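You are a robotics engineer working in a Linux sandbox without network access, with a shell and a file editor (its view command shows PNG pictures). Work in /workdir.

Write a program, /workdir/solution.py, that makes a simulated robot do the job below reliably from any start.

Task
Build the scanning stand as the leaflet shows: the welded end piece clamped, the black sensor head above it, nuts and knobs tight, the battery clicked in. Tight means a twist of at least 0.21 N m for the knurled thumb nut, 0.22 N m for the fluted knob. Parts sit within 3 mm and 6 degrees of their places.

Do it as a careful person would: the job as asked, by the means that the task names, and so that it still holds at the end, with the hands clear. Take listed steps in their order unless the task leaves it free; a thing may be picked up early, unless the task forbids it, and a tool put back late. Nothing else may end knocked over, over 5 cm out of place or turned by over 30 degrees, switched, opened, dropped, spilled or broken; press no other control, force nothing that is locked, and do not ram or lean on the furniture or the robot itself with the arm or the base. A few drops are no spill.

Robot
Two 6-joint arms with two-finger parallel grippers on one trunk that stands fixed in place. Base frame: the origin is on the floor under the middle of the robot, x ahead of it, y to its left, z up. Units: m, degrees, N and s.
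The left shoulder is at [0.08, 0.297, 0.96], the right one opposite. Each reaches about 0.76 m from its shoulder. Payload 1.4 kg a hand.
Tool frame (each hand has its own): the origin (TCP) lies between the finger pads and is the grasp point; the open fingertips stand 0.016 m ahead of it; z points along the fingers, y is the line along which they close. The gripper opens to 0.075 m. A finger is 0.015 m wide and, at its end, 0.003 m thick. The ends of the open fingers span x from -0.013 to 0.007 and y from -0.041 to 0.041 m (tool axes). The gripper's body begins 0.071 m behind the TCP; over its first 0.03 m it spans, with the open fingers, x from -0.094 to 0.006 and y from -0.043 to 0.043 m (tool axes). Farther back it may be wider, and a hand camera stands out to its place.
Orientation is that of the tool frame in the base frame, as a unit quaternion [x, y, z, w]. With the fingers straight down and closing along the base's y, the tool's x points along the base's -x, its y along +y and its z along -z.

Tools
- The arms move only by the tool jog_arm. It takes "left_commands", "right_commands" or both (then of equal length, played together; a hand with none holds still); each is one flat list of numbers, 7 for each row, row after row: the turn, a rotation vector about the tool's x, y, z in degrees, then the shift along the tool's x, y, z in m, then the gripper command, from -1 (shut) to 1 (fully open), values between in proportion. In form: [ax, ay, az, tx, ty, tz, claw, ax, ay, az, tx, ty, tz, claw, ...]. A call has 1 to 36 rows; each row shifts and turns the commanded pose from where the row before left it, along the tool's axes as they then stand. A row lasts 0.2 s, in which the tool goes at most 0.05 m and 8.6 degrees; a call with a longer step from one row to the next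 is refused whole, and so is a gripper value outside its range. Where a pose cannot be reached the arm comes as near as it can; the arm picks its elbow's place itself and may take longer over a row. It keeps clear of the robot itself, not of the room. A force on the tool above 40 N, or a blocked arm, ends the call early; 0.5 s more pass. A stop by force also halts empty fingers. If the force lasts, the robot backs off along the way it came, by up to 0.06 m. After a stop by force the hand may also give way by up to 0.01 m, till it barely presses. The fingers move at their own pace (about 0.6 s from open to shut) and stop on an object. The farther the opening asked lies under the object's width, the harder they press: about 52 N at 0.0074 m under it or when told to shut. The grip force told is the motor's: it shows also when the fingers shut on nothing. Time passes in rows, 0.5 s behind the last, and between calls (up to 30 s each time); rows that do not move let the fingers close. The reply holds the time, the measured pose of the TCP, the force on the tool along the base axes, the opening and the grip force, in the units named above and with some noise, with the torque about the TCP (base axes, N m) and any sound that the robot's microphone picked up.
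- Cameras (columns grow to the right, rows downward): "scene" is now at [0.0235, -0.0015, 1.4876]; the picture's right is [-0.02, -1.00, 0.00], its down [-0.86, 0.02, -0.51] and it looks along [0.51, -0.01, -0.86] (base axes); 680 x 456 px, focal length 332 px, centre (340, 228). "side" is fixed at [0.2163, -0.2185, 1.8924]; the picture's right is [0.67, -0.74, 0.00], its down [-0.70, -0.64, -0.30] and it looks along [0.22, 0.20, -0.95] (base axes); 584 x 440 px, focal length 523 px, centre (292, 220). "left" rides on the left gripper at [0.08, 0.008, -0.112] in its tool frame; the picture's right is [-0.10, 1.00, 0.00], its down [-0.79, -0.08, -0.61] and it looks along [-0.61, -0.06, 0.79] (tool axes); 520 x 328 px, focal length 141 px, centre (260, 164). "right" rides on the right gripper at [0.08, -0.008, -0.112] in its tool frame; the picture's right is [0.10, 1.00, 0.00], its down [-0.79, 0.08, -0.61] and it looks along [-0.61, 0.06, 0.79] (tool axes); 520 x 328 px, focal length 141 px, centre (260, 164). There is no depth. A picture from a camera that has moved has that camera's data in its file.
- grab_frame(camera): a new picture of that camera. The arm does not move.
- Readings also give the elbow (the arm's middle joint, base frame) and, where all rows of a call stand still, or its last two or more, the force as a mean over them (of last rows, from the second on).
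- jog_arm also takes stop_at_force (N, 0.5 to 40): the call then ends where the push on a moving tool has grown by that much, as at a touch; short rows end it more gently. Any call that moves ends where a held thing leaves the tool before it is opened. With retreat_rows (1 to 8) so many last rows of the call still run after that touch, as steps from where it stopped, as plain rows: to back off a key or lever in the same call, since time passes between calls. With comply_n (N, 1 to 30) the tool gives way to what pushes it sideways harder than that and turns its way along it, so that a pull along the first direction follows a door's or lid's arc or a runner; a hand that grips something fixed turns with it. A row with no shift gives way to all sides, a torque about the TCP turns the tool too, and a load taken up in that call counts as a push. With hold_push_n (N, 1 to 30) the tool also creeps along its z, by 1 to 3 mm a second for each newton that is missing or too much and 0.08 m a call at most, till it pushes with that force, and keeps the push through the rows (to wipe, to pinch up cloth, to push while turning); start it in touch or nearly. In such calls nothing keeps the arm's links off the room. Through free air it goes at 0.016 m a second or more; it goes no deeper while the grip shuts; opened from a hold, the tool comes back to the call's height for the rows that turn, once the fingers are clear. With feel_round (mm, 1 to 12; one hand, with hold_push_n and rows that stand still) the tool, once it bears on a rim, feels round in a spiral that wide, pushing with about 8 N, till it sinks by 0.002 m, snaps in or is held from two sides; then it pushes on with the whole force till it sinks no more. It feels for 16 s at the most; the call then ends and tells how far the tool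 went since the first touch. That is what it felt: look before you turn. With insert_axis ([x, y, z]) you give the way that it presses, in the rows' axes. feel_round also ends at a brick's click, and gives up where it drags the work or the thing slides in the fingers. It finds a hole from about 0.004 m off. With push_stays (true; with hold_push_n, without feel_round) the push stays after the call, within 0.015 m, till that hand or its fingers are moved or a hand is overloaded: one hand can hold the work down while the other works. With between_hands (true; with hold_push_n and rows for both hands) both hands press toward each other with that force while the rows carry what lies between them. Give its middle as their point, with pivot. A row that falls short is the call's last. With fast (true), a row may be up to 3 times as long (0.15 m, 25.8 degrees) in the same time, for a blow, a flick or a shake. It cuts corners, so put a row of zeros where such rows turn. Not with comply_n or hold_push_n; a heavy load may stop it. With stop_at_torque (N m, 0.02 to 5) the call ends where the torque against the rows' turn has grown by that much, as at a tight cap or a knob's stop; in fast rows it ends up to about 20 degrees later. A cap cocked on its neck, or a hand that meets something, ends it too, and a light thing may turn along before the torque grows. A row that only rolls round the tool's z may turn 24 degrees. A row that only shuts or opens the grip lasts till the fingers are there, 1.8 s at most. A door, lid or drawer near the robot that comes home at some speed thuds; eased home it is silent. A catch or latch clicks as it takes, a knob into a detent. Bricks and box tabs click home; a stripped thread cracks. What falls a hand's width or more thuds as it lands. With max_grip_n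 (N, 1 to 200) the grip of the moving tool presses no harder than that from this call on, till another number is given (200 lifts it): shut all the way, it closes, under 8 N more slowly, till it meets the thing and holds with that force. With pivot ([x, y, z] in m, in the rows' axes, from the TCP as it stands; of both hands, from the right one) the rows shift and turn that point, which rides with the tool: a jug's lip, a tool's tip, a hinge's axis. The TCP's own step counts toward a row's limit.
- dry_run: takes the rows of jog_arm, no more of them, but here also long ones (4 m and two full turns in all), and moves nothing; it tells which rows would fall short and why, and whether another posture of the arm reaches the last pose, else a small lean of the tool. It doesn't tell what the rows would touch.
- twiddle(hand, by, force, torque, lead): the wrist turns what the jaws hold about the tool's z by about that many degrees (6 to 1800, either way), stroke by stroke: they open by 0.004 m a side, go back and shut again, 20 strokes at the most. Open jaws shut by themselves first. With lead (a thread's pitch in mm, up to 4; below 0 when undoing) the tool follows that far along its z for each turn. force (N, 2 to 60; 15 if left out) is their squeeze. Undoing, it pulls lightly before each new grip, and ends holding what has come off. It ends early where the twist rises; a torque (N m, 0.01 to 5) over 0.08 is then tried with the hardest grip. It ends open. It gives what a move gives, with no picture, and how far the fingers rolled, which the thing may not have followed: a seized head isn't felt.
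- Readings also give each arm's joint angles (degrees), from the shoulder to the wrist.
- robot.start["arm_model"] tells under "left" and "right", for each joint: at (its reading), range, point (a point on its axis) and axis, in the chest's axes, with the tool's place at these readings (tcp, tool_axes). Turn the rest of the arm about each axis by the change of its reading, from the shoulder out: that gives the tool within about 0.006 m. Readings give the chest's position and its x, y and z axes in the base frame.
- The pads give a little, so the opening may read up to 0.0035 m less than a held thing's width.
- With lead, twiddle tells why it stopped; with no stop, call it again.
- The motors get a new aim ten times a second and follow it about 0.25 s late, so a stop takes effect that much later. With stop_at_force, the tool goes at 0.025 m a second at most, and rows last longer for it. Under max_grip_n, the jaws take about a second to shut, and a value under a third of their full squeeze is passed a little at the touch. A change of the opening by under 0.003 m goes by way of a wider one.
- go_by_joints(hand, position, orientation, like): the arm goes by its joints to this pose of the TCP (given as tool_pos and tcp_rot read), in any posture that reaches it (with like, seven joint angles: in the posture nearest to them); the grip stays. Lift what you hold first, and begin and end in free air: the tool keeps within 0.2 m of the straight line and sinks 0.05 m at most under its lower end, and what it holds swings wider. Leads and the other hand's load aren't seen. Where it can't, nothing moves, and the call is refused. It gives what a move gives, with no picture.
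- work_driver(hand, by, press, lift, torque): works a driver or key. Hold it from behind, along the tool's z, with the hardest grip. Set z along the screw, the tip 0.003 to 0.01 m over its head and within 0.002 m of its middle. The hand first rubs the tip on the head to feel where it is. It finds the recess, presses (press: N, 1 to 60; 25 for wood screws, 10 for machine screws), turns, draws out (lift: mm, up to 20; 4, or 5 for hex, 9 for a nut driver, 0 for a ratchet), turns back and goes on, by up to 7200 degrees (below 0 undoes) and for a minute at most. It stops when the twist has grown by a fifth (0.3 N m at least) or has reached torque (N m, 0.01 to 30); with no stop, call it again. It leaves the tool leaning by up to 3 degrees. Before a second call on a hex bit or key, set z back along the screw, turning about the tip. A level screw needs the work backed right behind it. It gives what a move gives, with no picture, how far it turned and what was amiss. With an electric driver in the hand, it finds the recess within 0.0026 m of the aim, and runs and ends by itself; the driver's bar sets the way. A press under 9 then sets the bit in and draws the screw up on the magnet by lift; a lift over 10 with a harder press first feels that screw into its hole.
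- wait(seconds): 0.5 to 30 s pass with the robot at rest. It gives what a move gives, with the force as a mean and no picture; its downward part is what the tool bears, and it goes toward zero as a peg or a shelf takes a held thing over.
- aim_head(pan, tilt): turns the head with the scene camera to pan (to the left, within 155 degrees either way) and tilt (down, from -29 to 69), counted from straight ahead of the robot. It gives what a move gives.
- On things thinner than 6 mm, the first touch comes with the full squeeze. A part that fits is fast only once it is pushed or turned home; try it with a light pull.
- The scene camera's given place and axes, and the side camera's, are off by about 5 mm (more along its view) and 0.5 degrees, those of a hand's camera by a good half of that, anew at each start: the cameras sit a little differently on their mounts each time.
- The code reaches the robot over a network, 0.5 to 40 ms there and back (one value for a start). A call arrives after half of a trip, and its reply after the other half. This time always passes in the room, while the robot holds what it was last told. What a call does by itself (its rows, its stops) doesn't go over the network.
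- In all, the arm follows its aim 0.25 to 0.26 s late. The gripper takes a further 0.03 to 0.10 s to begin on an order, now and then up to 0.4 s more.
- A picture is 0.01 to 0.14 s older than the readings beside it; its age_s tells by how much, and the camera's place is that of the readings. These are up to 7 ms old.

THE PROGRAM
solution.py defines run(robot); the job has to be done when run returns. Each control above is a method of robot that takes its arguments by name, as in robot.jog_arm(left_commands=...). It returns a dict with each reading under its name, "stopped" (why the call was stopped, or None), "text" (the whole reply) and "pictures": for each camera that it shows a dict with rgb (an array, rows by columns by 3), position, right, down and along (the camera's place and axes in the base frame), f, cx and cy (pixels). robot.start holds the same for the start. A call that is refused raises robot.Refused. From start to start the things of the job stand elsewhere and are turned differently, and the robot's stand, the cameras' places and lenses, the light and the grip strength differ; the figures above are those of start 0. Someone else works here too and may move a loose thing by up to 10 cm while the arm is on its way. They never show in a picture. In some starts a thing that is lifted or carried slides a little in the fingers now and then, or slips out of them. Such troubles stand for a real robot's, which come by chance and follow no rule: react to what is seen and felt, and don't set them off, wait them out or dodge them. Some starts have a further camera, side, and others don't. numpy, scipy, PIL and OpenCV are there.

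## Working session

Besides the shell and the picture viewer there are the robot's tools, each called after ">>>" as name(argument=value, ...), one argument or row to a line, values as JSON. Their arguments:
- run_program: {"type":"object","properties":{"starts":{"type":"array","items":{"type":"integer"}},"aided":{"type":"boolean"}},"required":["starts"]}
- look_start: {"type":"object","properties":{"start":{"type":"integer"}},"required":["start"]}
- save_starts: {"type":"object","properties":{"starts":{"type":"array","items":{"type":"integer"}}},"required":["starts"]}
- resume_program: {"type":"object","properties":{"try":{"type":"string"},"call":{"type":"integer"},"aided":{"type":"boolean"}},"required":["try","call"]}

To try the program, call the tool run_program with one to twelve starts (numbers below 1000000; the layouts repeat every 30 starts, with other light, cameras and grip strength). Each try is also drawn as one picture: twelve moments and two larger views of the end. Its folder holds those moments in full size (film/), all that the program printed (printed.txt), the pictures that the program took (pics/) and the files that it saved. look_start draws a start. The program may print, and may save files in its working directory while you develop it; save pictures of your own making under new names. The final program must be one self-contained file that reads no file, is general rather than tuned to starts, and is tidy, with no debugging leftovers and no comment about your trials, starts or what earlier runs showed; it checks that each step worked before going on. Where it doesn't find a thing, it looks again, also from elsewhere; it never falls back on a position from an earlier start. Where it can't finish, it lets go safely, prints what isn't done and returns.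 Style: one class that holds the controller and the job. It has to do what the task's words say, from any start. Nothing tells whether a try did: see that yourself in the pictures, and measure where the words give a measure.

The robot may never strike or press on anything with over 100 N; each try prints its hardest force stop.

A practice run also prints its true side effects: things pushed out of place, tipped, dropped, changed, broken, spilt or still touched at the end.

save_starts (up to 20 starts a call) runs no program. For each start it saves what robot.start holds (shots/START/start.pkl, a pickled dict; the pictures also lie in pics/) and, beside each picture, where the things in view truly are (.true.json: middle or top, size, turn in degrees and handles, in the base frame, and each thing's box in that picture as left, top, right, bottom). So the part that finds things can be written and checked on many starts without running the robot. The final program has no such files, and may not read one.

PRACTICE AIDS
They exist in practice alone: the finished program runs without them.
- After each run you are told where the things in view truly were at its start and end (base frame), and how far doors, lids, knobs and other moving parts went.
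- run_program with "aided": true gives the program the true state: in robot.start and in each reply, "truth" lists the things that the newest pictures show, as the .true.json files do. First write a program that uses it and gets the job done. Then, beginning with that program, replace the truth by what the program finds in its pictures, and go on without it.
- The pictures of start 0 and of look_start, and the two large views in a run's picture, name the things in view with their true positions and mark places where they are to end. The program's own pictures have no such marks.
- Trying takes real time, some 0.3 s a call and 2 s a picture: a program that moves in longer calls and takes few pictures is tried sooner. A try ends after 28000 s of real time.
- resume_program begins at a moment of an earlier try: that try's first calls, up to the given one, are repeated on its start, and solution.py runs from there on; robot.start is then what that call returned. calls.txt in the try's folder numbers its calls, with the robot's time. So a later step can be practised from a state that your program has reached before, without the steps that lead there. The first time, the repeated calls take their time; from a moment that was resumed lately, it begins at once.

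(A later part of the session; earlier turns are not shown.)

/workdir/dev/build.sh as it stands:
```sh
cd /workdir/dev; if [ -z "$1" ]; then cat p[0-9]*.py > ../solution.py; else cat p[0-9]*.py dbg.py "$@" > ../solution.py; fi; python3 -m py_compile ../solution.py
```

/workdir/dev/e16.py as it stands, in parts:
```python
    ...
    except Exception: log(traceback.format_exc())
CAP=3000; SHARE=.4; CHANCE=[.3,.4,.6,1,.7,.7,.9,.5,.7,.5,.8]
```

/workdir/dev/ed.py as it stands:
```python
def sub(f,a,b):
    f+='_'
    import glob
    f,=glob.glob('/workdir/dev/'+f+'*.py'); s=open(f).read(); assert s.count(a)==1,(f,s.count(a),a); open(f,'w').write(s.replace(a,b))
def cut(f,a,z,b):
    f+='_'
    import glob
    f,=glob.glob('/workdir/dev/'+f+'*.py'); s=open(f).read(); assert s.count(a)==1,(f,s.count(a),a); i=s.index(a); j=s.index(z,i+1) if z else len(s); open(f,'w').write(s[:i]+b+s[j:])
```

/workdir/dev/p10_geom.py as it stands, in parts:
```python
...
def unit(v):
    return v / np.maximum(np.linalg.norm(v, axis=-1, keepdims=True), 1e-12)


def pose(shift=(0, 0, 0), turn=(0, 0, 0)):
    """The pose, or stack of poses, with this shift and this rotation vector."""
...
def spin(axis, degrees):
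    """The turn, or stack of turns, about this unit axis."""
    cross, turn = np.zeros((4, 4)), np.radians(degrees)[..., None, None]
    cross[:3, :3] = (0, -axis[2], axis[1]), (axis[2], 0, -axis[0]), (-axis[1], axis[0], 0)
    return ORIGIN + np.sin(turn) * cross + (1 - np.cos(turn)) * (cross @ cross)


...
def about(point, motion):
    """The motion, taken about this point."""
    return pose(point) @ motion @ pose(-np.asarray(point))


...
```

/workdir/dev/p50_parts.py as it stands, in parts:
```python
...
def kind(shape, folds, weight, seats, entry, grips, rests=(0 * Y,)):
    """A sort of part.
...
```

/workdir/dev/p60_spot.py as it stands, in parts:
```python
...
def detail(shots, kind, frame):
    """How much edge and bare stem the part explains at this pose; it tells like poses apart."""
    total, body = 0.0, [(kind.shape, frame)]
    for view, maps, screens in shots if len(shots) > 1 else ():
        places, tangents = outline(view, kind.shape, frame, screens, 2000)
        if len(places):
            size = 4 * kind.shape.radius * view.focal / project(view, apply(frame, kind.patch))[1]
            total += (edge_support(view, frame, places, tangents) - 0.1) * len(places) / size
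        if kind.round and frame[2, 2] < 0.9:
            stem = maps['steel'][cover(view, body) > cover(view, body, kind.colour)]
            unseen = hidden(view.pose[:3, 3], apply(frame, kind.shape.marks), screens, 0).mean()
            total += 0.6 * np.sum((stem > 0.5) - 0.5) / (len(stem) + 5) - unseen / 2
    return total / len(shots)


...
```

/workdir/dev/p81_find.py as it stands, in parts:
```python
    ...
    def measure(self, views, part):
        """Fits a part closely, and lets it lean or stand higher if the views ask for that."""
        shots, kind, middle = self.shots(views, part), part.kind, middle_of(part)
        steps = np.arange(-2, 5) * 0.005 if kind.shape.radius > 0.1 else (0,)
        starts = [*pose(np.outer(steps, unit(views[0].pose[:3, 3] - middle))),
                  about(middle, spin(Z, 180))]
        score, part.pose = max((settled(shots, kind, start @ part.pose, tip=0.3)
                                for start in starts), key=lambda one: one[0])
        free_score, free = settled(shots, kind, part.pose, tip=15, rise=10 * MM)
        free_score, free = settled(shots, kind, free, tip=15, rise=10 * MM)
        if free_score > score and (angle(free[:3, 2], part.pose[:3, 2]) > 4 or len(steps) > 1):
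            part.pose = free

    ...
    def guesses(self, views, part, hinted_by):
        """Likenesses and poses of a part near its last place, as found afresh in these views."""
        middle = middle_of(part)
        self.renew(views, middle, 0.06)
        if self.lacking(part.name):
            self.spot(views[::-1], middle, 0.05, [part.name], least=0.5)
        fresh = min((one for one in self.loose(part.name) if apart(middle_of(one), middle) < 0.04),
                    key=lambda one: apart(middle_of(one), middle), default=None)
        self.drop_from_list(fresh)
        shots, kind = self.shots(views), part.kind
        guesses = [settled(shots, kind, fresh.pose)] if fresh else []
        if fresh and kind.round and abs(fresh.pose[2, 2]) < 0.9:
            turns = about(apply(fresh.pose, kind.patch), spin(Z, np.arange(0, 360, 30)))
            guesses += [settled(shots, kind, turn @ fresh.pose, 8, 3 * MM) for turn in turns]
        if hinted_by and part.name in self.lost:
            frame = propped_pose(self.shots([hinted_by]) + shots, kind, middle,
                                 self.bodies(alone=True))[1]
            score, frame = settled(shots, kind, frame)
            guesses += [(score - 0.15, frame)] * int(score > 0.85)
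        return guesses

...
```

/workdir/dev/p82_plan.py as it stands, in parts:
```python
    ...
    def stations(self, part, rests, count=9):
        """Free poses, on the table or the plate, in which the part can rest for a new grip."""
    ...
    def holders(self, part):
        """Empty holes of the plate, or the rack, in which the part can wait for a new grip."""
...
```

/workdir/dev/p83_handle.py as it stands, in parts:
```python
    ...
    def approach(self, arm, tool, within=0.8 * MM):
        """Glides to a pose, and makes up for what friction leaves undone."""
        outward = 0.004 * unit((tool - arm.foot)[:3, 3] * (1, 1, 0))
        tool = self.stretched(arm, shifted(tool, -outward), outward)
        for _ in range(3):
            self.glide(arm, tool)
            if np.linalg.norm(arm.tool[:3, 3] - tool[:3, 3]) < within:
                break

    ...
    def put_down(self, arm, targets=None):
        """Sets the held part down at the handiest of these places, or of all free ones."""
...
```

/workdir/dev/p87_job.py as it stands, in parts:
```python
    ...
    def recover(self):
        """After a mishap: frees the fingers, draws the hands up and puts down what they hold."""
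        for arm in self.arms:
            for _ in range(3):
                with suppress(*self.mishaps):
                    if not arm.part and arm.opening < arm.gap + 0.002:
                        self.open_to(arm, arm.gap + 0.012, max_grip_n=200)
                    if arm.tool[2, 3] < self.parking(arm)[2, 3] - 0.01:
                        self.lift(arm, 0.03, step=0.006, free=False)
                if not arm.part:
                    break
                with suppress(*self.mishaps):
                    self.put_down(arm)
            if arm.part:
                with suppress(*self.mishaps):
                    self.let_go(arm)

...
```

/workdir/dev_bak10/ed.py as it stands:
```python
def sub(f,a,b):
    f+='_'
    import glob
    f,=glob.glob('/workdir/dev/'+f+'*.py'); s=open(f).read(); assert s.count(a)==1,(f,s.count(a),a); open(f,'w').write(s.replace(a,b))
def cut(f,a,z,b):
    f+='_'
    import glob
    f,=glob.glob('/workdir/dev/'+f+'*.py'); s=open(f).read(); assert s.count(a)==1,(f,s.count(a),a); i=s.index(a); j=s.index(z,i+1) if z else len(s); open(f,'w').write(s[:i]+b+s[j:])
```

```bash
cd /workdir/dev; export PYTHONPATH=.:$PYTHONPATH OMP_NUM_THREADS=1; cat > /tmp/e.py <<'EOF'
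from ed import *
sub('p60',"if kind.round and frame[2, 2] < 0.9:","if len(kind.twins) > 2 and frame[2, 2] < 0.9:")
sub('p81',"if fresh and kind.round and abs(fresh.pose[2, 2]) < 0.9:","if fresh and len(kind.twins) > 2 and abs(fresh.pose[2, 2]) < 0.9:")
sub('p81',"""        starts = [*pose(np.outer(steps, unit(views[0].pose[:3, 3] - middle))),
                  about(middle, spin(Z, 180))]
""","""        starts = list(pose(np.outer(steps, unit(views[0].pose[:3, 3] - middle))))
        if part.name != 'square post':
            starts.append(about(middle, spin(Z, 180)))
""")
sub('p87',"""            for _ in range(3):
                with suppress(*self.mishaps):
                    if not arm.part and""","""            for attempt in range(3):
                with suppress(*self.mishaps):
                    if not arm.part and""")
sub('p87',"""                    self.put_down(arm)
""","""                    places = self.stations(arm.part, arm.part.kind.rests[:2])
                    self.put_down(arm, places + ([] if attempt else self.holders(arm.part)))
""")
EOF
python3 /tmp/e.py; grep -n "put_down" p*.py dbg.py; cat an73.py; cat p84_insert.py
```

```text
p83_handle.py:148:    def put_down(self, arm, targets=None):
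p86_fetch.py:201:        self.put_down(arm, self.sidings(move.post))
p87_job.py:25:                    self.put_down(arm, places + ([] if attempt else self.holders(arm.part)))
dbg.py:92:for _n in 'calibrate inspect enter plan pick insert release screw recover confirm fetch survey fit_part hook sink put_down drag snap let_go rake'.split(): traced(_n, 1)
# replays the inspections of these runs, against what was measured then
exec(open('m1.py').read())
import re
np.set_printoptions(precision=1)
def one(run):
    T=open(run+'/out.txt').read().split('\n'); run=run.split('/')[-1]; L=readlog(run); out=[]
    for i,l in enumerate(T):
        m=re.match(r' *inspect n(\d+) t\d+ (.*?)( R)?$',l)
        if not m or not re.search(sys.argv[1],m[2]) or 'look#' not in T[i+2] or 'look#' not in T[i+1]: continue
        ks=[int(re.search(r'look#(\d+)',x)[1]) for x in T[i+1:i+3]]; name=m[2]
        s=mock(L[ks[1]]); s.lost={}; s.parts=[Record(name=n,kind=KINDS[n],pose=F,seat=st,score=1.7,berthed=False) for n,F,st in L[ks[1]].parts]
        V=[full(L[k]) for k in ks]; s.close_views=lambda *a: V
        P=[p for p in s.loose(name)]
        if not P: continue
        p=min(P,key=lambda p:sum(angle(mid(p)-v.pose[:3,3],v.pose[:3,2]-.3*v.pose[:3,1]) for v in V))
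        me=[x for x in T[i+3:i+5] if 'measured' in x]; c=np.zeros(3)
        if me: F=np.array(re.search(r'\[([^\]]*)\]',me[0])[1].split(),float); c=apply(pose(F[:3]*MM,F[3:]),p.kind.shape.middle)
        p.berthed=bool(me) and 'guesses' not in T[i+3]
        old=[(q.name,mid(q)) for q in s.parts]; t=time.time()
        try: p=s.inspect(p); e=(c-mid(p))*1e3
        except LookupError as x: e=c*1e3
        new=[(q.name,np.int32(mid(q)*1e3).tolist()) for q in s.parts if all(n!=q.name or apart(o,mid(q))>.02 for n,o in old)]
        out.append((name[-6:],run[:3]+run[9:],ks[0],e,new,re.findall(r'true-mine (\[[^\]]*\])',me[0]) if me else 'was lost',round(time.time()-t,1)))
    return out
from multiprocessing import Pool
R=sum(Pool(2).map(one,sorted(sum([glob.glob(f'/workdir/runs/{a}*') for a in sys.argv[2:]],[])),1),[])
print(len(R),np.mean([r[-1] for r in R]))
for r in R:
    if np.linalg.norm(r[3])>3 or r[4]: print(*r)
    # ------------------------------------------------------- inserting

    def leaning(self, arm, mouth):
        """A way to stroke the held part over the mouth, and its leaning pose there."""
        kind = arm.part.kind
        ways = kind.ways @ mouth[:3, :3].T
        frames = about(apply(mouth, kind.tip), pose(turn=np.cross(Z, ways) * kind.lean)) @ mouth
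        costs = self.pose_costs(arm, frames @ inverse(arm.hold), arm.grip.width - 0.008, 0.01,
                                self.bodies(arm)).clip(None, 9)
        costs -= 0.01 * leeway(arm, posture(arm, frames @ inverse(arm.hold)))
        lever = np.linalg.norm(arm.grip.point - kind.tip)
        costs += np.abs(ways @ arm.tool[:3, 0]) * lever / 0.05
        best = np.argmin(costs + self.chance.uniform(0, 0.7, len(ways)) * (costs < 8))
        return ways[best], frames[best]

    def hook(self, arm, mouth):
        """Strokes the leaning part over the mouth till it catches; False if it slides past."""
        part = arm.part
        way, frame = self.leaning(arm, mouth)
        start = shifted(frame, -RUN_UP * way)
        self.carry(arm, start, 0.009)
        self.carry(arm, start, 0.005, free=False)
        self.check_hold(arm, 0.5)
        self.carry(arm, start, 0, free=False)
        for pull in np.arange(0, 4.6, 0.5):
            off = offset(part, frame)
            if off[2] < -0.004:
                break
            if off @ way > 0.004 + pull * MM:
                return False
            ahead = unit((max(off @ way, 0) + 0.005) * way - off * (1, 1, 0))
            self.bear(arm, shifted(frame, off), pull * ahead - PUSH * Z)
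        return True

    def sink(self, arm, goal, strokes=10):
        """Presses the held part down upright, and works it to and fro wherever it sticks."""
        part, before, stuck = arm.part, np.inf, 0
        while stuck < strokes:
            off = offset(part, goal)
            if off[2] < 0:
                return
            stuck = stuck + 1 if off[2] > before - MM else 0
            before, pull = min(before, off[2]), min(0.7 * stuck, 3)
            way = unit((self.chance.normal(0, 0.5 * MM, 3) - off) * (1, 1, 0))
            twist = about(apply(goal, part.kind.tip), spin(Z, pull * self.chance.uniform(-1, 1)))
            self.bear(arm, shifted(twist @ goal, off), pull * way - (PUSH + 1) * Z, 3)

    def snap(self, arm, goal):
        """Presses the held part down harder and harder, rocking it, till it clicks home."""
        frame = shifted(goal, offset(arm.part, goal))
        for force in range(8, 25, 2):
            rock = pose(turn=self.chance.uniform(-1, 1, 3) * (force - 8) / 5)
            if not self.clicked:
                self.bear(arm, frame @ rock, self.chance.uniform(-1, 1, 3) - force * Z, 3)
        self.bear(arm, frame, 0 * Z)

    def level(self, arm, goal):
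        """Lets the held part settle in the mouth of its seat, and grips it anew."""
        self.open_to(arm, arm.gap + 0.007)
        self.open_to(arm, 0)
        arm.hold = inverse(arm.tool) @ shifted(goal, 0.002 * Z)
        self.locate(arm)
        self.check_hold(arm)

    def enter(self, arm, goal):
        """Tries once to get the held part in; if it has come beside its stud, it is drawn off."""
        part = arm.part
        mouth = shifted(goal, part.kind.depth * Z)
        if not part.kind.lean:
            self.carry(arm, mouth, 0.005)
            self.check_hold(arm, 0.5)
            self.carry(arm, mouth, 0, free=False)
        if not part.kind.lean or self.hook(arm, mouth):
            self.sink(arm, goal)
        off = offset(part, goal)
        if part.kind.thread and 0.003 < apart(off, 0) < 0.009:
            self.bear(arm, shifted(goal, off), 3 * unit(off * (1, 1, 0)) - PUSH * Z, 3)
        self.bear(arm, shifted(goal, offset(part, goal)), -PUSH * Z, 3)

    def insert(self, arm, seat):
        """Works the held part into its seat, and looks whether it is down."""
        part, self.clicked = arm.part, False
        for attempt, nearer in enumerate(np.array([0, 2.5, -2.5, 0, 5, -5]) * MM):
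            sight = unit(middle_of(part) - apply(arm.tool, EYE))
            aside = self.chance.normal(nearer * sight, min(attempt, 1) * 0.6 * MM)
            goal = shifted(seat, aside * (1, 1, 0))
            self.enter(arm, goal)
            self.check_hold(arm, 0.5)
            off = offset(part, goal)
            height = off[2] - sight[2] * (off[:2] @ sight[:2]) / (sight[:2] @ sight[:2] + 0.3)
            centred = apart(off, 0) < 0.0065
            if part.name == 'battery':
                if centred:
                    self.snap(arm, goal)
                if centred and not self.clicked and height < 0.005:
                    self.level(arm, goal)
                    self.snap(arm, goal)
                if self.clicked:
                    return
            elif centred and height < max(0.0025, min(attempt, 2) * part.kind.depth / 5):
                self.bear(arm, shifted(goal, off), -8 * Z, 3)
                return
            over = off[2] - part.kind.depth
            if centred and abs(over) < 0.005:
                farther = -over * sight[2] / (sight[2] ** 2 + 0.3)
                arm.hold = inverse(arm.tool) @ shifted(part.pose, farther * sight)
            self.lift(arm, 0.01 - min(over, 0), step=0.004, free=False)
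            self.sync(arm)
        raise RuntimeError(f'the {part.name} does not go into its seat')
```

```bash
cd /workdir/dev; export PYTHONPATH=.:$PYTHONPATH OMP_NUM_THREADS=1; cat > /tmp/e.py <<'EOF'
from ed import *
sub('p87',"""                    places = self.stations(arm.part, arm.part.kind.rests[:2])
                    self.put_down(arm, places + ([] if attempt else self.holders(arm.part)))
""","""                    rests = arm.part.kind.rests[:2]
                    self.put_down(arm, self.stations(arm.part, rests) if attempt else None)
""")
EOF
python3 /tmp/e.py; time timeout 500 python3 an73.py 'post' 048; sed -i 's/SHARE=.4;/SHARE=1;/; s/CHANCE=\[.3,.4,.6,1,.7,/CHANCE=[.4,.4,.8,.9,.8,/' e16.py; tail -1 e16.py; sh build.sh e16.py
```

```text
97 2.456701030927835
e post 048200 62 [ 138.3  256.5   21.8] [] ['[  5.7   0.5 -12.9]'] 6.7
e post 048200 94 [ 0.1  0.0 -0.0] [('rest button', [190, 369, 13])] ['[ 0.4 -0.2 -0.6]'] 3.5
e post 048200 107 [21.2  0.7 -0.0] [] ['[-21.3  -1.3  -0.1]'] 9.6
e post 048200 116 [ 0.0  0.0 -0.0] [('square post', [-183, 540, 11])] ['[ 0.5 -1.4 -2.4]'] 2.8
e post 048201 83 [ 0.0  0.0  0.0] [('square post', [-130, 172, 9])] was lost 0.9
e post 048202 63 [ -95.2 -130.7   44.8] [] ['[ 0.2 -0.3 -0.9]'] 2.9
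e post 048202 82 [ 0.0  0.0  0.0] [('rest button', [42, 287, 13]), ('rest button', [129, 282, 9]), ('square post', [115, 249, 9])] was lost 4.4
e post 048202 85 [-19.9  -6.4  -0.2] [] ['[19.5  7.0  0.6]'] 4.4
e post 048203 62 [-113.0 -350.0  -90.9] [] was lost 2.4
e post 048203 105 [  78.7  136.3   38.6] [] ['[ 0.3 -0.3 -0.6]'] 5.2
e post 048203 127 [-0.0  0.0 -0.0] [('rest button', [190, 397, 15])] ['[ 0.6 -0.1 -1.1]'] 5.4
e post 048203 134 [ 3.3  9.0  4.1] [] ['[ -4.7 -11.3  -2.6]'] 5.7
e post 048203 137 [  4.0  10.2   2.7] [] ['[ -4.6 -13.2  -4.5]'] 4.8
e post 048204 85 [ 0.0 -0.0 -0.1] [('locating pin', [182, 391, 20])] ['[-0.4 -0.7  0.5]'] 2.0
e post 048204 91 [20.1  7.0 -0.0] [] ['[-20.2  -7.4  -0.6]'] 1.6
e post 048204 94 [-0.0  0.0 -0.0] [('square post', [-33, 218, 9])] ['[ 0.7 -0.4 -0.5]'] 2.3
e post 048205 53 [ 148.9  170.9   11.0] [('square post', [129, 173, 9])] ['[ 0.1  0.0 -0.1]'] 0.8
e post 048205 56 [20.5 -2.9  0.4] [('square post', [129, 173, 10])] ['[-0.6 -0.0  0.1]'] 2.3
e post 048205 59 [20.8 -2.9  0.4] [('square post', [128, 173, 10])] ['[ 0.2 -0.0  0.0]'] 1.7
e post 048205 62 [20.8 -3.0  0.3] [('square post', [128, 174, 11])] ['[ 0.2 -0.3 -0.4]'] 1.7
e post 048206 69 [  0.2 -64.1  -0.5] [] ['[ 0.0  0.2 -0.8]'] 1.0
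e post 048206 75 [ 104.3  146.7   27.6] [] ['[ 1.8  0.2 -0.6]'] 1.3
e post 048206 91 [-20.9  -2.3   0.2] [] ['[20.5  2.6 -0.9]'] 2.9
e post 048206 137 [ 117.0  150.3   24.9] [] ['[ 2.0 -0.4 -0.8]'] 1.8
e post 048206 144 [-20.8   0.7   0.1] [('square post', [116, 179, 9])] ['[21.0 -1.7 -0.9]'] 2.0
e post 048207 124 [ -57.3 -141.7   -5.9] [] ['[-0.5  0.0 -0.4]'] 0.9
e post 048207 140 [ 6.4 -4.3  5.5] [] ['[-0.2 -0.5 -0.5]'] 6.3
e post 048207 159 [ 5.5 -3.6  8.0] [] ['[-3.3 -0.5 -0.8]'] 1.7
e post 048209 76 [-0.0 -0.1  0.1] [('square post', [-33, -8, 30])] ['[-0.5 -1.1  0.7]'] 2.4
e post 048209 95 [ 1.0  3.5 -5.8] [] ['[-1.8 -4.2  6.2]'] 2.9
e post 048209 98 [-7.7 19.3 -2.2] [] ['[  8.0 -19.3   1.0]'] 3.0
CAP=3000; SHARE=1; CHANCE=[.4,.4,.8,.9,.8,.7,.9,.5,.7,.5,.8]
real	2m7.262s
user	3m52.314s
sys	0m6.171s
```

>>> run_program(
  starts=[210,211,212,213,214,215,216,217],
  aided=true,
)

```text
start 210: the program ran to its end; ended at 2024 s after 1123 calls; force stops 0; side effects: none; picture: runs/049_start210/film.png
truly, at the start (base frame, m): rest button middle [0.553, 0.239, 0.754], turned 57.0 degrees; rest button middle [0.263, -0.014, 0.754], turned -134.0 degrees; rest button middle [0.499, 0.181, 0.754], turned -120.0 degrees; locating pin middle [0.342, 0.188, 0.761], turned -50.0 degrees; locating pin middle [0.634, 0.236, 0.761], turned -163.0 degrees; reference target middle [0.515, 0.303, 0.768], turned 177.0 degrees; reference target middle [0.308, 0.289, 0.768], turned -28.0 degrees; welded end piece middle [0.46, -0.42, 0.761], turned 52.0 degrees; strap clamp middle [0.463, 0.375, 0.754], turned -90.0 degrees; strap clamp middle [0.779, 0.312, 0.746], turned 55.0 degrees; square post middle [0.595, 0.35, 0.83], turned -90.0 degrees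; square post middle [0.595, 0.286, 0.83], turned -90.0 degrees; sensor bridge middle [0.326, 0.0, 0.762], turned -90.0 degrees; black sensor head middle [0.333, -0.239, 0.78], turned 9.0 degrees; knurled thumb nut middle [0.321, 0.444, 0.748], turned 137.0 degrees; knurled thumb nut middle [0.701, 0.436, 0.748], turned -40.0 degrees
truly, at the end (base frame, m): rest button middle [0.509, 0.05, 0.762], turned 11.0 degrees; rest button middle [0.455, 0.0, 0.762], turned -77.0 degrees; rest button middle [0.509, -0.05, 0.762], turned -142.0 degrees; locating pin middle [0.455, -0.05, 0.768], turned -48.0 degrees; locating pin middle [0.455, 0.05, 0.768], turned -173.0 degrees; reference target middle [0.515, 0.303, 0.768], turned 177.0 degrees; reference target middle [0.308, 0.289, 0.768], turned -28.0 degrees; welded end piece middle [0.482, 0.0, 0.797], turned -90.0 degrees; strap clamp middle [0.482, -0.082, 0.775], turned -90.0 degrees; strap clamp middle [0.483, 0.081, 0.775], turned 90.0 degrees; square post middle [0.561, 0.235, 0.749], turned -87.0 degrees; square post middle [0.496, 0.475, 0.826], turned -89.0 degrees; sensor bridge middle [0.326, 0.0, 0.762], turned -90.0 degrees; black sensor head middle [0.333, -0.239, 0.78], turned 9.0 degrees; knurled thumb nut middle [0.482, 0.084, 0.797], turned 15.0 degrees; knurled thumb nut middle [0.482, -0.084, 0.797], turned -142.0 degrees
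Mishap: the rest button slipped out of the fingers.
Mishap: the locating pin slipped out of the fingers.
Mishap: the welded end piece slipped out of the fingers.
Mishap: the strap clamp slipped out of the fingers.
Mishap: the knurled thumb nut slipped out of the fingers.
Mishap: the knurled thumb nut slipped out of the fingers.

start 211: the program ran to its end; ended at 1964 s after 1117 calls; force stops 0; side effects: none; picture: runs/049_start211/film.png
truly, at the start (base frame, m): rest button middle [0.265, 0.123, 0.754], turned -148.0 degrees; rest button middle [0.358, 0.453, 0.754], turned 86.0 degrees; rest button middle [0.462, 0.491, 0.754], turned -93.0 degrees; locating pin middle [0.399, 0.476, 0.761], turned 137.0 degrees; locating pin middle [0.324, 0.186, 0.761], turned 11.0 degrees; reference target middle [0.518, 0.325, 0.768], turned -163.0 degrees; reference target middle [0.52, 0.227, 0.768], turned 118.0 degrees; welded end piece middle [0.366, -0.265, 0.761], turned 62.0 degrees; strap clamp middle [0.277, 0.414, 0.746], turned 101.0 degrees; strap clamp middle [0.492, 0.395, 0.754], turned 77.0 degrees; square post middle [0.595, 0.35, 0.83], turned -90.0 degrees; square post middle [0.595, 0.286, 0.83], turned -90.0 degrees; sensor bridge middle [0.326, 0.0, 0.762], turned -90.0 degrees; black sensor head middle [0.505, -0.295, 0.78], turned 130.0 degrees; knurled thumb nut middle [0.284, 0.212, 0.748], turned 173.0 degrees; knurled thumb nut middle [0.428, 0.412, 0.748], turned -81.0 degrees
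truly, at the end (base frame, m): rest button middle [0.509, -0.05, 0.762], turned -175.0 degrees; rest button middle [0.509, 0.05, 0.762], turned 129.0 degrees; rest button middle [0.455, 0.0, 0.762], turned 53.0 degrees; locating pin middle [0.455, 0.05, 0.768], turned 94.0 degrees; locating pin middle [0.455, -0.05, 0.768], turned -105.0 degrees; reference target middle [0.518, 0.325, 0.768], turned -163.0 degrees; welded end piece middle [0.482, 0.0, 0.797], turned -90.0 degrees; strap clamp middle [0.482, 0.081, 0.775], turned 90.0 degrees; strap clamp middle [0.481, -0.08, 0.775], turned -90.0 degrees; square post middle [0.595, 0.35, 0.83], turned -90.0 degrees; square post middle [0.595, 0.286, 0.83], turned -90.0 degrees; sensor bridge middle [0.326, 0.0, 0.762], turned -90.0 degrees; black sensor head middle [0.505, -0.295, 0.78], turned 130.0 degrees; knurled thumb nut middle [0.482, -0.084, 0.797], turned -38.0 degrees; knurled thumb nut middle [0.482, 0.084, 0.797], turned 173.0 degrees; fluted knob middle [0.646, -0.292, 0.751], turned -22.0 degrees
Mishap: the rest button slipped out of the fingers.
Mishap: the rest button does not sit in its place.
Mishap: the locating pin slipped out of the fingers.
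Mishap: the welded end piece slipped out of the fingers.
Mishap: the strap clamp slipped out of the fingers.
Mishap: the strap clamp slipped out of the fingers.
Mishap: the knurled thumb nut slipped out of the fingers.
Mishap: the knurled thumb nut slipped out of the fingers.

start 212: the program ran to its end; ended at 1743 s after 910 calls; force stops 0; side effects: none; picture: runs/049_start212/film.png
truly, at the start (base frame, m): rest button middle [0.557, 0.266, 0.754], turned 165.0 degrees; rest button middle [0.54, 0.325, 0.754], turned -145.0 degrees; rest button middle [0.435, 0.497, 0.754], turned -26.0 degrees; locating pin middle [0.517, 0.279, 0.761], turned -84.0 degrees; locating pin middle [0.409, 0.536, 0.761], turned -94.0 degrees; reference target middle [0.448, 0.235, 0.768], turned -110.0 degrees; reference target middle [0.63, 0.235, 0.768], turned 139.0 degrees; welded end piece middle [0.4, -0.193, 0.761], turned 22.0 degrees; strap clamp middle [0.369, 0.526, 0.746], turned -104.0 degrees; strap clamp middle [0.527, 0.464, 0.754], turned 93.0 degrees; square post middle [0.595, 0.4, 0.83], turned -90.0 degrees; square post middle [0.595, 0.336, 0.83], turned -90.0 degrees; sensor bridge middle [0.32, 0.102, 0.762], turned 104.0 degrees; black sensor head middle [0.595, -0.035, 0.78], turned -141.0 degrees; knurled thumb nut middle [0.402, 0.582, 0.748], turned -2.0 degrees; knurled thumb nut middle [0.706, 0.383, 0.748], turned -160.0 degrees
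truly, at the end (base frame, m): rest button middle [0.509, 0.0, 0.762], turned 29.0 degrees; rest button middle [0.455, 0.05, 0.762], turned -28.0 degrees; locating pin middle [0.455, 0.0, 0.768], turned -175.0 degrees; locating pin middle [0.455, 0.1, 0.768], turned -172.0 degrees; reference target middle [0.448, 0.235, 0.768], turned -110.0 degrees; reference target middle [0.63, 0.235, 0.768], turned 139.0 degrees; welded end piece middle [0.482, 0.05, 0.797], turned -90.0 degrees; strap clamp middle [0.482, 0.131, 0.775], turned 90.0 degrees; strap clamp middle [0.482, -0.031, 0.775], turned -91.0 degrees; square post middle [0.613, 0.373, 0.753], turned 180.0 degrees; square post middle [0.595, 0.336, 0.83], turned -90.0 degrees; sensor bridge middle [0.32, 0.102, 0.762], turned 104.0 degrees; black sensor head middle [0.595, -0.035, 0.78], turned -141.0 degrees; knurled thumb nut middle [0.482, 0.134, 0.797], turned 55.0 degrees; knurled thumb nut middle [0.482, -0.034, 0.797], turned -90.0 degrees; fluted knob middle [0.769, -0.231, 0.751], turned 141.0 degrees
Mishap: the rest button slipped out of the fingers.
Mishap: the strap clamp slipped out of the fingers.
Mishap: the strap clamp slipped out of the fingers.
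Mishap: no hand can get at the strap clamp.
Mishap: the square post slipped out of the fingers.
Mishap: the knurled thumb nut has been moved.
Mishap: the knurled thumb nut has been moved.
Mishap: the square post is not where it was.
Mishap: the knurled thumb nut slipped out of the fingers.

start 213: the program ran to its end; ended at 1696 s after 1165 calls; force stops 0; side effects: none; picture: runs/049_start213/film.png
truly, at the start (base frame, m): rest button middle [0.628, 0.139, 0.754], turned 79.0 degrees; rest button middle [0.281, 0.209, 0.754], turned -120.0 degrees; rest button middle [0.384, 0.468, 0.754], turned 6.0 degrees; locating pin middle [0.283, 0.357, 0.761], turned 149.0 degrees; locating pin middle [0.496, 0.183, 0.761], turned 146.0 degrees; reference target middle [0.522, 0.276, 0.768], turned 139.0 degrees; reference target middle [0.602, 0.21, 0.768], turned 78.0 degrees; welded end piece middle [0.36, -0.252, 0.761], turned 16.0 degrees; strap clamp middle [0.463, 0.375, 0.754], turned -90.0 degrees; strap clamp middle [0.517, 0.375, 0.754], turned -90.0 degrees; square post middle [0.595, 0.35, 0.83], turned -90.0 degrees; square post middle [0.595, 0.286, 0.83], turned -90.0 degrees; sensor bridge middle [0.326, 0.0, 0.762], turned -90.0 degrees; black sensor head middle [0.724, -0.298, 0.78], turned 104.0 degrees; knurled thumb nut middle [0.505, 0.481, 0.748], turned -153.0 degrees; knurled thumb nut middle [0.568, 0.461, 0.748], turned -45.0 degrees
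truly, at the end (base frame, m): rest button middle [0.509, -0.05, 0.762], turned -94.0 degrees; rest button middle [0.512, 0.056, 0.776], turned 33.0 degrees; rest button middle [0.455, 0.0, 0.762], turned -180.0 degrees; locating pin middle [0.455, 0.05, 0.768], turned -39.0 degrees; locating pin middle [0.455, -0.05, 0.768], turned 167.0 degrees; reference target middle [0.53, 0.264, 0.75], turned -125.0 degrees; reference target middle [0.602, 0.21, 0.768], turned 78.0 degrees; welded end piece middle [0.351, -0.418, 0.761], turned 69.0 degrees; strap clamp middle [0.463, 0.375, 0.754], turned -90.0 degrees; strap clamp middle [0.517, 0.375, 0.754], turned -90.0 degrees; square post middle [0.595, 0.35, 0.83], turned -90.0 degrees; square post middle [0.595, 0.286, 0.83], turned -91.0 degrees; sensor bridge middle [0.326, 0.0, 0.762], turned -90.0 degrees; black sensor head middle [0.724, -0.298, 0.78], turned 104.0 degrees; knurled thumb nut middle [0.505, 0.481, 0.748], turned -153.0 degrees; knurled thumb nut middle [0.568, 0.461, 0.748], turned -45.0 degrees
Mishap: the rest button slipped out of the fingers.
Mishap: the rest button has been moved.
Mishap: the locating pin slipped out of the fingers.
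Mishap: the welded end piece does not go into its seat.
Mishap: the welded end piece does not go into its seat.
Mishap: the welded end piece does not go into its seat.
Mishap: the welded end piece does not go into its seat.

start 214: the program ran to its end; ended at 2466 s after 1496 calls; force stops 0; side effects: none; picture: runs/049_start214/film.png
truly, at the start (base frame, m): rest button middle [0.373, 0.277, 0.754], turned -63.0 degrees; rest button middle [0.269, 0.492, 0.754], turned 139.0 degrees; rest button middle [0.272, 0.115, 0.754], turned 56.0 degrees; locating pin middle [0.28, 0.232, 0.761], turned -67.0 degrees; locating pin middle [0.512, 0.561, 0.761], turned 64.0 degrees; reference target middle [0.332, 0.215, 0.768], turned -69.0 degrees; reference target middle [0.517, 0.515, 0.768], turned 101.0 degrees; welded end piece middle [0.382, -0.203, 0.761], turned 2.0 degrees; strap clamp middle [0.463, 0.475, 0.754], turned -90.0 degrees; strap clamp middle [0.673, 0.46, 0.746], turned -100.0 degrees; square post middle [0.595, 0.45, 0.83], turned -90.0 degrees; square post middle [0.595, 0.386, 0.83], turned -90.0 degrees; sensor bridge middle [0.61, 0.087, 0.748], turned 87.0 degrees; black sensor head middle [0.526, -0.181, 0.78], turned 85.0 degrees; knurled thumb nut middle [0.456, 0.338, 0.748], turned 76.0 degrees; knurled thumb nut middle [0.495, 0.406, 0.748], turned 104.0 degrees
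truly, at the end (base frame, m): rest button middle [0.509, 0.15, 0.762], turned 3.0 degrees; rest button middle [0.455, 0.1, 0.762], turned 40.0 degrees; rest button middle [0.509, 0.05, 0.762], turned 177.0 degrees; locating pin middle [0.455, 0.05, 0.768], turned -127.0 degrees; locating pin middle [0.455, 0.15, 0.769], turned -101.0 degrees; reference target middle [0.332, 0.215, 0.768], turned -69.0 degrees; reference target middle [0.517, 0.515, 0.768], turned 101.0 degrees; welded end piece middle [0.482, 0.099, 0.797], turned -90.0 degrees; strap clamp middle [0.481, 0.019, 0.775], turned -90.0 degrees; strap clamp middle [0.482, 0.18, 0.776], turned 88.0 degrees; square post middle [0.469, 0.441, 0.76], turned -94.0 degrees; square post middle [0.626, 0.597, 0.826], turned -67.0 degrees; sensor bridge middle [0.61, 0.087, 0.748], turned 87.0 degrees; black sensor head middle [0.526, -0.181, 0.78], turned 85.0 degrees; knurled thumb nut middle [0.482, 0.016, 0.797], turned 73.0 degrees; knurled thumb nut middle [0.482, 0.183, 0.797], turned 142.0 degrees
Mishap: the welded end piece slipped out of the fingers.
Mishap: the strap clamp slipped out of the fingers.
Mishap: the square post slipped out of the fingers.
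Mishap: the knurled thumb nut slipped out of the fingers.
Mishap: the knurled thumb nut slipped out of the fingers.
Mishap: the knurled thumb nut slipped out of the fingers.
Mishap: the fingers miss the knurled thumb nut on its stud.
Mishap: the knurled thumb nut does not get tight.

start 215: the program ran to its end; ended at 1299 s after 642 calls; force stops 0; side effects: none; picture: runs/049_start215/film.png
truly, at the start (base frame, m): rest button middle [0.458, 0.471, 0.754], turned -81.0 degrees; rest button middle [0.476, 0.26, 0.754], turned -81.0 degrees; rest button middle [0.612, 0.118, 0.754], turned 138.0 degrees; locating pin middle [0.27, 0.289, 0.761], turned 39.0 degrees; locating pin middle [0.488, 0.307, 0.761], turned 98.0 degrees; reference target middle [0.499, 0.217, 0.768], turned -77.0 degrees; reference target middle [0.286, 0.237, 0.768], turned 16.0 degrees; welded end piece middle [0.708, -0.361, 0.761], turned -68.0 degrees; strap clamp middle [0.463, 0.375, 0.754], turned -90.0 degrees; strap clamp middle [0.683, 0.309, 0.746], turned 122.0 degrees; square post middle [0.595, 0.35, 0.83], turned -90.0 degrees; square post middle [0.595, 0.286, 0.83], turned -90.0 degrees; sensor bridge middle [0.318, -0.016, 0.762], turned 93.0 degrees; black sensor head middle [0.375, -0.245, 0.78], turned -155.0 degrees; knurled thumb nut middle [0.398, 0.479, 0.748], turned 91.0 degrees; knurled thumb nut middle [0.624, -0.002, 0.748], turned -144.0 degrees
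truly, at the end (base frame, m): rest button middle [0.455, 0.0, 0.762], turned 72.0 degrees; rest button middle [0.509, 0.05, 0.762], turned -71.0 degrees; rest button middle [0.509, -0.05, 0.762], turned 130.0 degrees; locating pin middle [0.35, 0.147, 0.748], turned 168.0 degrees; locating pin middle [0.455, -0.05, 0.768], turned -55.0 degrees; reference target middle [0.499, 0.217, 0.768], turned -77.0 degrees; reference target middle [0.286, 0.237, 0.768], turned 16.0 degrees; welded end piece middle [0.708, -0.361, 0.761], turned -68.0 degrees; strap clamp middle [0.463, 0.375, 0.754], turned -90.0 degrees; strap clamp middle [0.683, 0.309, 0.746], turned 122.0 degrees; square post middle [0.595, 0.35, 0.83], turned -90.0 degrees; square post middle [0.595, 0.286, 0.83], turned -90.0 degrees; sensor bridge middle [0.326, -0.009, 0.763], turned 87.0 degrees; black sensor head middle [0.483, -0.236, 0.765], turned 162.0 degrees; knurled thumb nut middle [0.398, 0.479, 0.748], turned 91.0 degrees; knurled thumb nut middle [0.624, -0.002, 0.748], turned -144.0 degrees
Mishap: the locating pin slipped out of the fingers.
Mishap: the locating pin slipped out of the fingers.
Mishap: the locating pin is not where it was.
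Mishap: a locating pin is nowhere to be seen.
Mishap: the locating pin is not between the fingers.

start 216: the program ran to its end; ended at 1614 s after 905 calls; force stops 0; side effects: ss pin0 on the floor; picture: runs/049_start216/film.png
truly, at the start (base frame, m): rest button middle [0.288, 0.389, 0.754], turned -98.0 degrees; rest button middle [0.479, 0.135, 0.754], turned 153.0 degrees; rest button middle [0.776, 0.193, 0.754], turned -60.0 degrees; locating pin middle [0.277, 0.196, 0.761], turned 97.0 degrees; locating pin middle [0.607, 0.358, 0.761], turned 14.0 degrees; reference target middle [0.278, 0.24, 0.768], turned -66.0 degrees; reference target middle [0.654, 0.094, 0.768], turned 91.0 degrees; welded end piece middle [0.469, -0.487, 0.761], turned 144.0 degrees; strap clamp middle [0.333, 0.333, 0.746], turned -177.0 degrees; strap clamp middle [0.656, 0.03, 0.746], turned -84.0 degrees; square post middle [0.595, 0.25, 0.83], turned -90.0 degrees; square post middle [0.595, 0.186, 0.83], turned -90.0 degrees; sensor bridge middle [0.326, -0.1, 0.762], turned -90.0 degrees; black sensor head middle [0.463, -0.313, 0.78], turned -84.0 degrees; knurled thumb nut middle [0.279, 0.135, 0.748], turned 140.0 degrees; knurled thumb nut middle [0.651, 0.157, 0.748], turned 167.0 degrees
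truly, at the end (base frame, m): rest button middle [0.455, -0.1, 0.762], turned -89.0 degrees; rest button middle [0.509, -0.15, 0.762], turned 128.0 degrees; rest button middle [0.509, -0.05, 0.762], turned 171.0 degrees; locating pin middle [0.24, 0.198, 0.008], turned 29.0 degrees; locating pin middle [0.607, 0.358, 0.761], turned 14.0 degrees; reference target middle [0.278, 0.24, 0.768], turned -66.0 degrees; reference target middle [0.654, 0.094, 0.768], turned 91.0 degrees; welded end piece middle [0.469, -0.487, 0.761], turned 144.0 degrees; strap clamp middle [0.333, 0.333, 0.746], turned -177.0 degrees; strap clamp middle [0.656, 0.03, 0.746], turned -84.0 degrees; square post middle [0.46, 0.418, 0.826], turned -22.0 degrees; square post middle [0.502, 0.198, 0.826], turned -89.0 degrees; sensor bridge middle [0.326, -0.1, 0.762], turned -90.0 degrees; black sensor head middle [0.463, -0.313, 0.78], turned -84.0 degrees; knurled thumb nut middle [0.279, 0.135, 0.748], turned 140.0 degrees; knurled thumb nut middle [0.651, 0.157, 0.748], turned 167.0 degrees
Mishap: the rest button does not go into its seat.
Mishap: the locating pin slipped out of the fingers.
Mishap: a locating pin is nowhere to be seen.
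Mishap: a locating pin is nowhere to be seen.
Mishap: a locating pin is nowhere to be seen.

start 217: the program ran to its end; ended at 985 s after 518 calls; force stops 0; side effects: none; picture: runs/049_start217/film.png
truly, at the start (base frame, m): rest button middle [0.343, 0.551, 0.754], turned -56.0 degrees; rest button middle [0.548, 0.523, 0.754], turned 108.0 degrees; rest button middle [0.525, 0.48, 0.754], turned -114.0 degrees; locating pin middle [0.261, 0.442, 0.761], turned -34.0 degrees; locating pin middle [0.486, 0.377, 0.761], turned -150.0 degrees; reference target middle [0.298, 0.321, 0.768], turned -25.0 degrees; reference target middle [0.615, 0.207, 0.768], turned -111.0 degrees; welded end piece middle [0.349, -0.255, 0.761], turned -121.0 degrees; strap clamp middle [0.732, 0.459, 0.746], turned -153.0 degrees; strap clamp middle [0.656, 0.314, 0.746], turned -99.0 degrees; square post middle [0.595, 0.4, 0.83], turned -90.0 degrees; square post middle [0.595, 0.336, 0.83], turned -90.0 degrees; sensor bridge middle [0.326, 0.05, 0.762], turned -90.0 degrees; black sensor head middle [0.67, -0.229, 0.78], turned -111.0 degrees; knurled thumb nut middle [0.405, 0.487, 0.748], turned 66.0 degrees; knurled thumb nut middle [0.635, 0.152, 0.748], turned 136.0 degrees
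truly, at the end (base frame, m): rest button middle [0.455, 0.05, 0.762], turned -49.0 degrees; rest button middle [0.509, 0.1, 0.762], turned 139.0 degrees; rest button middle [0.509, 0.0, 0.762], turned -119.0 degrees; locating pin middle [0.455, 0.1, 0.768], turned -2.0 degrees; locating pin middle [0.455, 0.0, 0.768], turned 4.0 degrees; reference target middle [0.298, 0.321, 0.768], turned -25.0 degrees; reference target middle [0.615, 0.207, 0.768], turned -111.0 degrees; welded end piece middle [0.477, -0.246, 0.761], turned -94.0 degrees; strap clamp middle [0.732, 0.459, 0.746], turned -153.0 degrees; strap clamp middle [0.656, 0.314, 0.746], turned -99.0 degrees; square post middle [0.595, 0.4, 0.83], turned -90.0 degrees; square post middle [0.595, 0.336, 0.83], turned -90.0 degrees; sensor bridge middle [0.326, 0.05, 0.762], turned -90.0 degrees; black sensor head middle [0.67, -0.229, 0.78], turned -109.0 degrees; knurled thumb nut middle [0.405, 0.487, 0.748], turned 66.0 degrees; knurled thumb nut middle [0.635, 0.152, 0.748], turned 136.0 degrees
Mishap: the rest button slipped out of the fingers.
Mishap: the locating pin slipped out of the fingers.
Mishap: the welded end piece has been moved.
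Mishap: the welded end piece slipped out of the fingers.
Mishap: the welded end piece is not where it was.
Mishap: the welded end piece has been moved.
Mishap: the welded end piece is not where it was.
```

```bash
cd /workdir; cp clean_042.py solution.py; for d in runs/049*; do echo $d; grep -E "STEP.*(drop|FAILED)|DROP|Traceback|Error" $d/out.txt | cut -c1-90 | tr '\n' ';' | sed 's/  */ /g'; echo; done; cat dev/sum.sh; cat dev/multi.py
```

```text
runs/049_start210
DROP rest button 0.28 [ 34.4 130.9 114.5]; RAISED fit_part LookupError('the rest button slipped out of the fingers') ;STEP rest button 0 drop ok 114;DROP locating pin 0.59 [-47.2 32.4 147.4]; RAISED fit_part LookupError('the locating pin slipped out of the fingers') ; RAISED inspect LookupError('the locating pin is not where it was') ;STEP locating pin 0 drop ok 195;DROP welded end piece 0.19 [ -51.7 -421.7 128.4]; RAISED fit_part LookupError('the welded end piece slipped out of the fingers') ;STEP welded end piece 0 drop ok 153;DROP strap clamp 0.58 [ 18.8 59.1 120.7]; RAISED fit_part LookupError('the strap clamp slipped out of the fingers') ;STEP strap clamp 0 drop ok 258;DROP square post 0.79 [ -5.5 232.7 124.8];STEP strap clamp 1 drop ok 269;DROP knurled thumb nut 0.18 [-138.0 410.9 114.1]; RAISED fit_part LookupError('the knurled thumb nut slipped out of the fingers') ;STEP knurled thumb nut 0 drop ok 330;DROP knurled thumb nut 0.84 [-24.8 95.4 150.2]; RAISED fit_part LookupError('the knurled thumb nut slipped out of the fingers') ;STEP knurled thumb nut 1 drop ok 381;
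runs/049_start211
DROP rest button 0.95 [ 29.3 -51.0 51.1]; RAISED fit_part LookupError('the rest button slipped out of the fingers') ; RAISED confirm RuntimeError('the rest button does not sit in its place') ;STEP rest button 0 drop ok 249;DROP locating pin 0.46 [ 9.5 271.9 133.5]; RAISED fit_part LookupError('the locating pin slipped out of the fingers') ;STEP locating pin 1 drop ok 150;DROP welded end piece 0.71 [-22.6 -34.5 131.4]; RAISED fit_part LookupError('the welded end piece slipped out of the fingers') ;STEP welded end piece 0 drop ok 147;DROP strap clamp 0.22 [ 41.5 288.2 130.8]; RAISED fit_part LookupError('the strap clamp slipped out of the fingers') ;STEP strap clamp 0 drop ok 246;DROP strap clamp 0.56 [-38.4 268.8 134.5]; RAISED fit_part LookupError('the strap clamp slipped out of the fingers') ;STEP strap clamp 1 drop ok 260;DROP knurled thumb nut 0.85 [ 3.5 -79.1 116.0]; RAISED fit_part LookupError('the knurled thumb nut slipped out of the fingers') ; RAISED inspect LookupError('the knurled thumb nut is not where it was') ;STEP knurled thumb nut 0 drop ok 342; RAISED fit_part LookupError('the knurled thumb nut slipped out of the fingers') ;STEP knurled thumb nut 1 drop ok 300;
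runs/049_start212
DROP rest button 0.88 [-42.5 8.2 79.7]; RAISED fit_part LookupError('the rest button slipped out of the fingers') ;STEP rest button 2 drop ok 115;DROP strap clamp 0.18 [ 24.3 343.6 129.1]; RAISED fit_part LookupError('the strap clamp slipped out of the fingers') ;STEP strap clamp 0 drop ok 144;DROP strap clamp 0.99 [-0.9 80.1 73.3]; RAISED fit_part LookupError('the strap clamp slipped out of the fingers') ; RAISED rake RuntimeError('no hand can get at the strap clamp') ;STEP strap clamp 1 drop ok 222;DROP square post 0.33 [ 62.0 308.4 195.8]; RAISED fetch LookupError('the square post slipped out of the fingers') ; RAISED pick LookupError('the knurled thumb nut has been moved') ; RAISED pick LookupError('the knurled thumb nut has been moved') ; RAISED inspect LookupError('the square post is not where it was') ;STEP knurled thumb nut 0 drop ok 609;DROP knurled thumb nut 0.67 [ 30.5 228.6 112.9]; RAISED fit_part LookupError('the knurled thumb nut slipped out of the fingers') ;STEP knurled thumb nut 1 drop ok 296;
runs/049_start213
 RAISED inspect LookupError('the rest button is not where it was') ; RAISED inspect LookupError('the rest button is not where it was') ; RAISED inspect LookupError('the rest button is not where it was') ; RAISED inspect LookupError('the rest button is not where it was') ;DROP rest button 0.53 [-39.6 118.8 149.3]; RAISED fit_part LookupError('the rest button slipped out of the fingers') ; RAISED inspect LookupError('the rest button is not where it was') ; RAISED inspect LookupError('the rest button is not where it was') ;STEP rest button 1 drop ok 251; RAISED pick LookupError('the rest button has been moved') ;DROP locating pin 0.81 [-26.4 97.4 146.3]; RAISED fit_part LookupError('the locating pin slipped out of the fingers') ;STEP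 locating pin 1 drop ok 111; RAISED insert RuntimeError('the welded end piece does not go into its seat') ; RAISED insert RuntimeError('the welded end piece does not go into its seat') ; RAISED insert RuntimeError('the welded end piece does not go into its seat') ; RAISED insert RuntimeError('the welded end piece does not go into its seat') ;STEP welded end piece 0 FAILED 714;
runs/049_start214
DROP welded end piece 0.29 [ -54.3 -192.2 109.2]; RAISED fit_part LookupError('the welded end piece slipped out of the fingers') ;STEP welded end piece 0 drop ok 139;DROP strap clamp 0.72 [-13.0 -23.1 103.9]; RAISED fit_part LookupError('the strap clamp slipped out of the fingers') ; RAISED inspect LookupError('the strap clamp is not where it was') ;STEP strap clamp 0 drop ok 263;DROP square post 0.23 [ 78.4 336.8 189.7]; RAISED fetch LookupError('the square post slipped out of the fingers') ;STEP strap clamp 1 drop ok 310;DROP knurled thumb nut 0.3 [-18.8 269.7 108.5]; RAISED fit_part LookupError('the knurled thumb nut slipped out of the fingers') ; RAISED fit_part LookupError('the knurled thumb nut slipped out of the fingers') ; RAISED fit_part LookupError('the knurled thumb nut slipped out of the fingers') ; RAISED screw RuntimeError('the fingers miss the knurled thumb nut on its stud') ; RAISED screw RuntimeError('the knurled thumb nut does not get tight') ;STEP knurled thumb nut 1 drop FAILED 1087;
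runs/049_start215
DROP locating pin 0.85 [-52.2 -30.9 123.0]; RAISED fit_part LookupError('the locating pin slipped out of the fingers') ;STEP locating pin 0 drop ok 106;DROP locating pin 0.76 [-31.1 89.6 145.9]; RAISED fit_part LookupError('the locating pin slipped out of the fingers') ; RAISED inspect LookupError('the locating pin is not where it was') ; RAISED inspect LookupError('the locating pin is not where it was') ; RAISED inspect LookupError('the locating pin is not where it was') ; RAISED inspect LookupError('the locating pin is not where it was') ; RAISED inspect LookupError('the locating pin is not where it was') ; RAISED inspect LookupError('the locating pin is not where it was') ; RAISED survey LookupError('a locating pin is nowhere to be seen') ; RAISED inspect LookupError('the locating pin is not where it was') ; RAISED inspect LookupError('the locating pin is not where it was') ; RAISED inspect LookupError('the locating pin is not where it was') ; RAISED inspect LookupError('the locating pin is not where it was') ; RAISED inspect LookupError('the locating pin is not where it was') ; RAISED pick LookupError('the locating pin is not between the fingers') ;STEP locating pin 1 drop FAILED 891;
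runs/049_start216
 RAISED insert RuntimeError('the rest button does not go into its seat') ;DROP locating pin 0.16 [-208.7 250.2 121.7]; RAISED fit_part LookupError('the locating pin slipped out of the fingers') ; RAISED inspect LookupError('the locating pin is not where it was') ; RAISED survey LookupError('a locating pin is nowhere to be seen') ; RAISED inspect LookupError('the locating pin is not where it was') ; RAISED survey LookupError('a locating pin is nowhere to be seen') ; RAISED inspect LookupError('the locating pin is not where it was') ; RAISED survey LookupError('a locating pin is nowhere to be seen') ;STEP locating pin 0 drop FAILED 741;
runs/049_start217
DROP rest button 0.92 [ 27.7 -51.2 60.1]; RAISED fit_part LookupError('the rest button slipped out of the fingers') ; RAISED inspect LookupError('the rest button is not where it was') ;STEP rest button 0 drop ok 163;DROP locating pin 0.25 [ -4.6 257.9 129.2]; RAISED fit_part LookupError('the locating pin slipped out of the fingers') ;STEP locating pin 0 drop ok 150; RAISED pick LookupError('the welded end piece has been moved') ;DROP welded end piece 0.59 [ 11.6 -179.1 143.7]; RAISED fit_part LookupError('the welded end piece slipped out of the fingers') ; RAISED inspect LookupError('the welded end piece is not where it was') ; RAISED pick LookupError('the welded end piece has been moved') ; RAISED inspect LookupError('the welded end piece is not where it was') ;STEP welded end piece 0 drop FAILED 410;
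# sum.sh RUN FROM UPTO: short log between two fit_part steps
awk "/^fit_part.*$2/{p=1} /^fit_part.*$3/{p=0} p" /workdir/runs/$1/out.txt | awk '/look#/{k=$1} {print $0, (/measured/?k:"")}' | grep "DROP\|RAISED\|measured \| pick n\|STEP\| drag n\|sitting" | sed 's/ q\[.*//;s/square post\|strap \|knurled thumb \|locating \|rest \|welded end \|fluted //;s/measured/m/;s/true-mine/tm/;s/\.[0-9]\([] ]\)/\1/g;s/LookupError//;s/RuntimeError//;s/look//;s/-0\([] ]\)/0\1/g;s/  */ /g;s/\[ /[/g' | uniq -c | sed 's/^ *1 *//' | cut -c1-110
# multi.py RUN:NAME:k[:half[:x,y,z]] ...: crops from several runs
exec(open('m1.py').read())
ims=[]; LL={}
for a in sys.argv[1:]:
    a=a.split(':'); run=glob.glob('/workdir/runs/'+a[0].replace('_','_start'))[0].split('/')[-1]; L=LL.setdefault(run,None) or readlog(run); LL={run:L}
    name=[k for k in KINDS if a[1] in k][0]; k=int(a[2]); h=int((a+[50])[3]); v=full(L[k]); sh=KINDS[name].shape; F=[F for n,F,_ in L[k].parts if n==name]
    at=np.array(a[4].split(','),float)*MM if len(a)>4 else min((apply(f,sh.middle) for f in F),key=lambda m:angle(m-v.pose[:3,3],v.pose[:3,2]-.3*v.pose[:3,1]))
    c=project(v,at)[0].clip(0,700); z=120/h
    im=cv2.resize(cv2.getRectSubPix(v.rgb,(2*h,2*h),tuple(map(float,c))),None,fx=z,fy=z,interpolation=cv2.INTER_CUBIC).clip(0,255).astype(np.uint8)
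    for f in F:
        for p in project(v,apply(f,outline(v,sh,f,[],40)[0].reshape(-1,3)))[0]: cv2.circle(im,tuple(np.int32(((p-c).clip(-999,999))*z+120).tolist()),1,(0,255,0),-1)
    cv2.putText(im,run[9:]+'#%d'%k,(3,14),0,.5,(255,0,0)); ims.append(im)
u.save('a',u.tile(ims,min(len(ims),5)))
```

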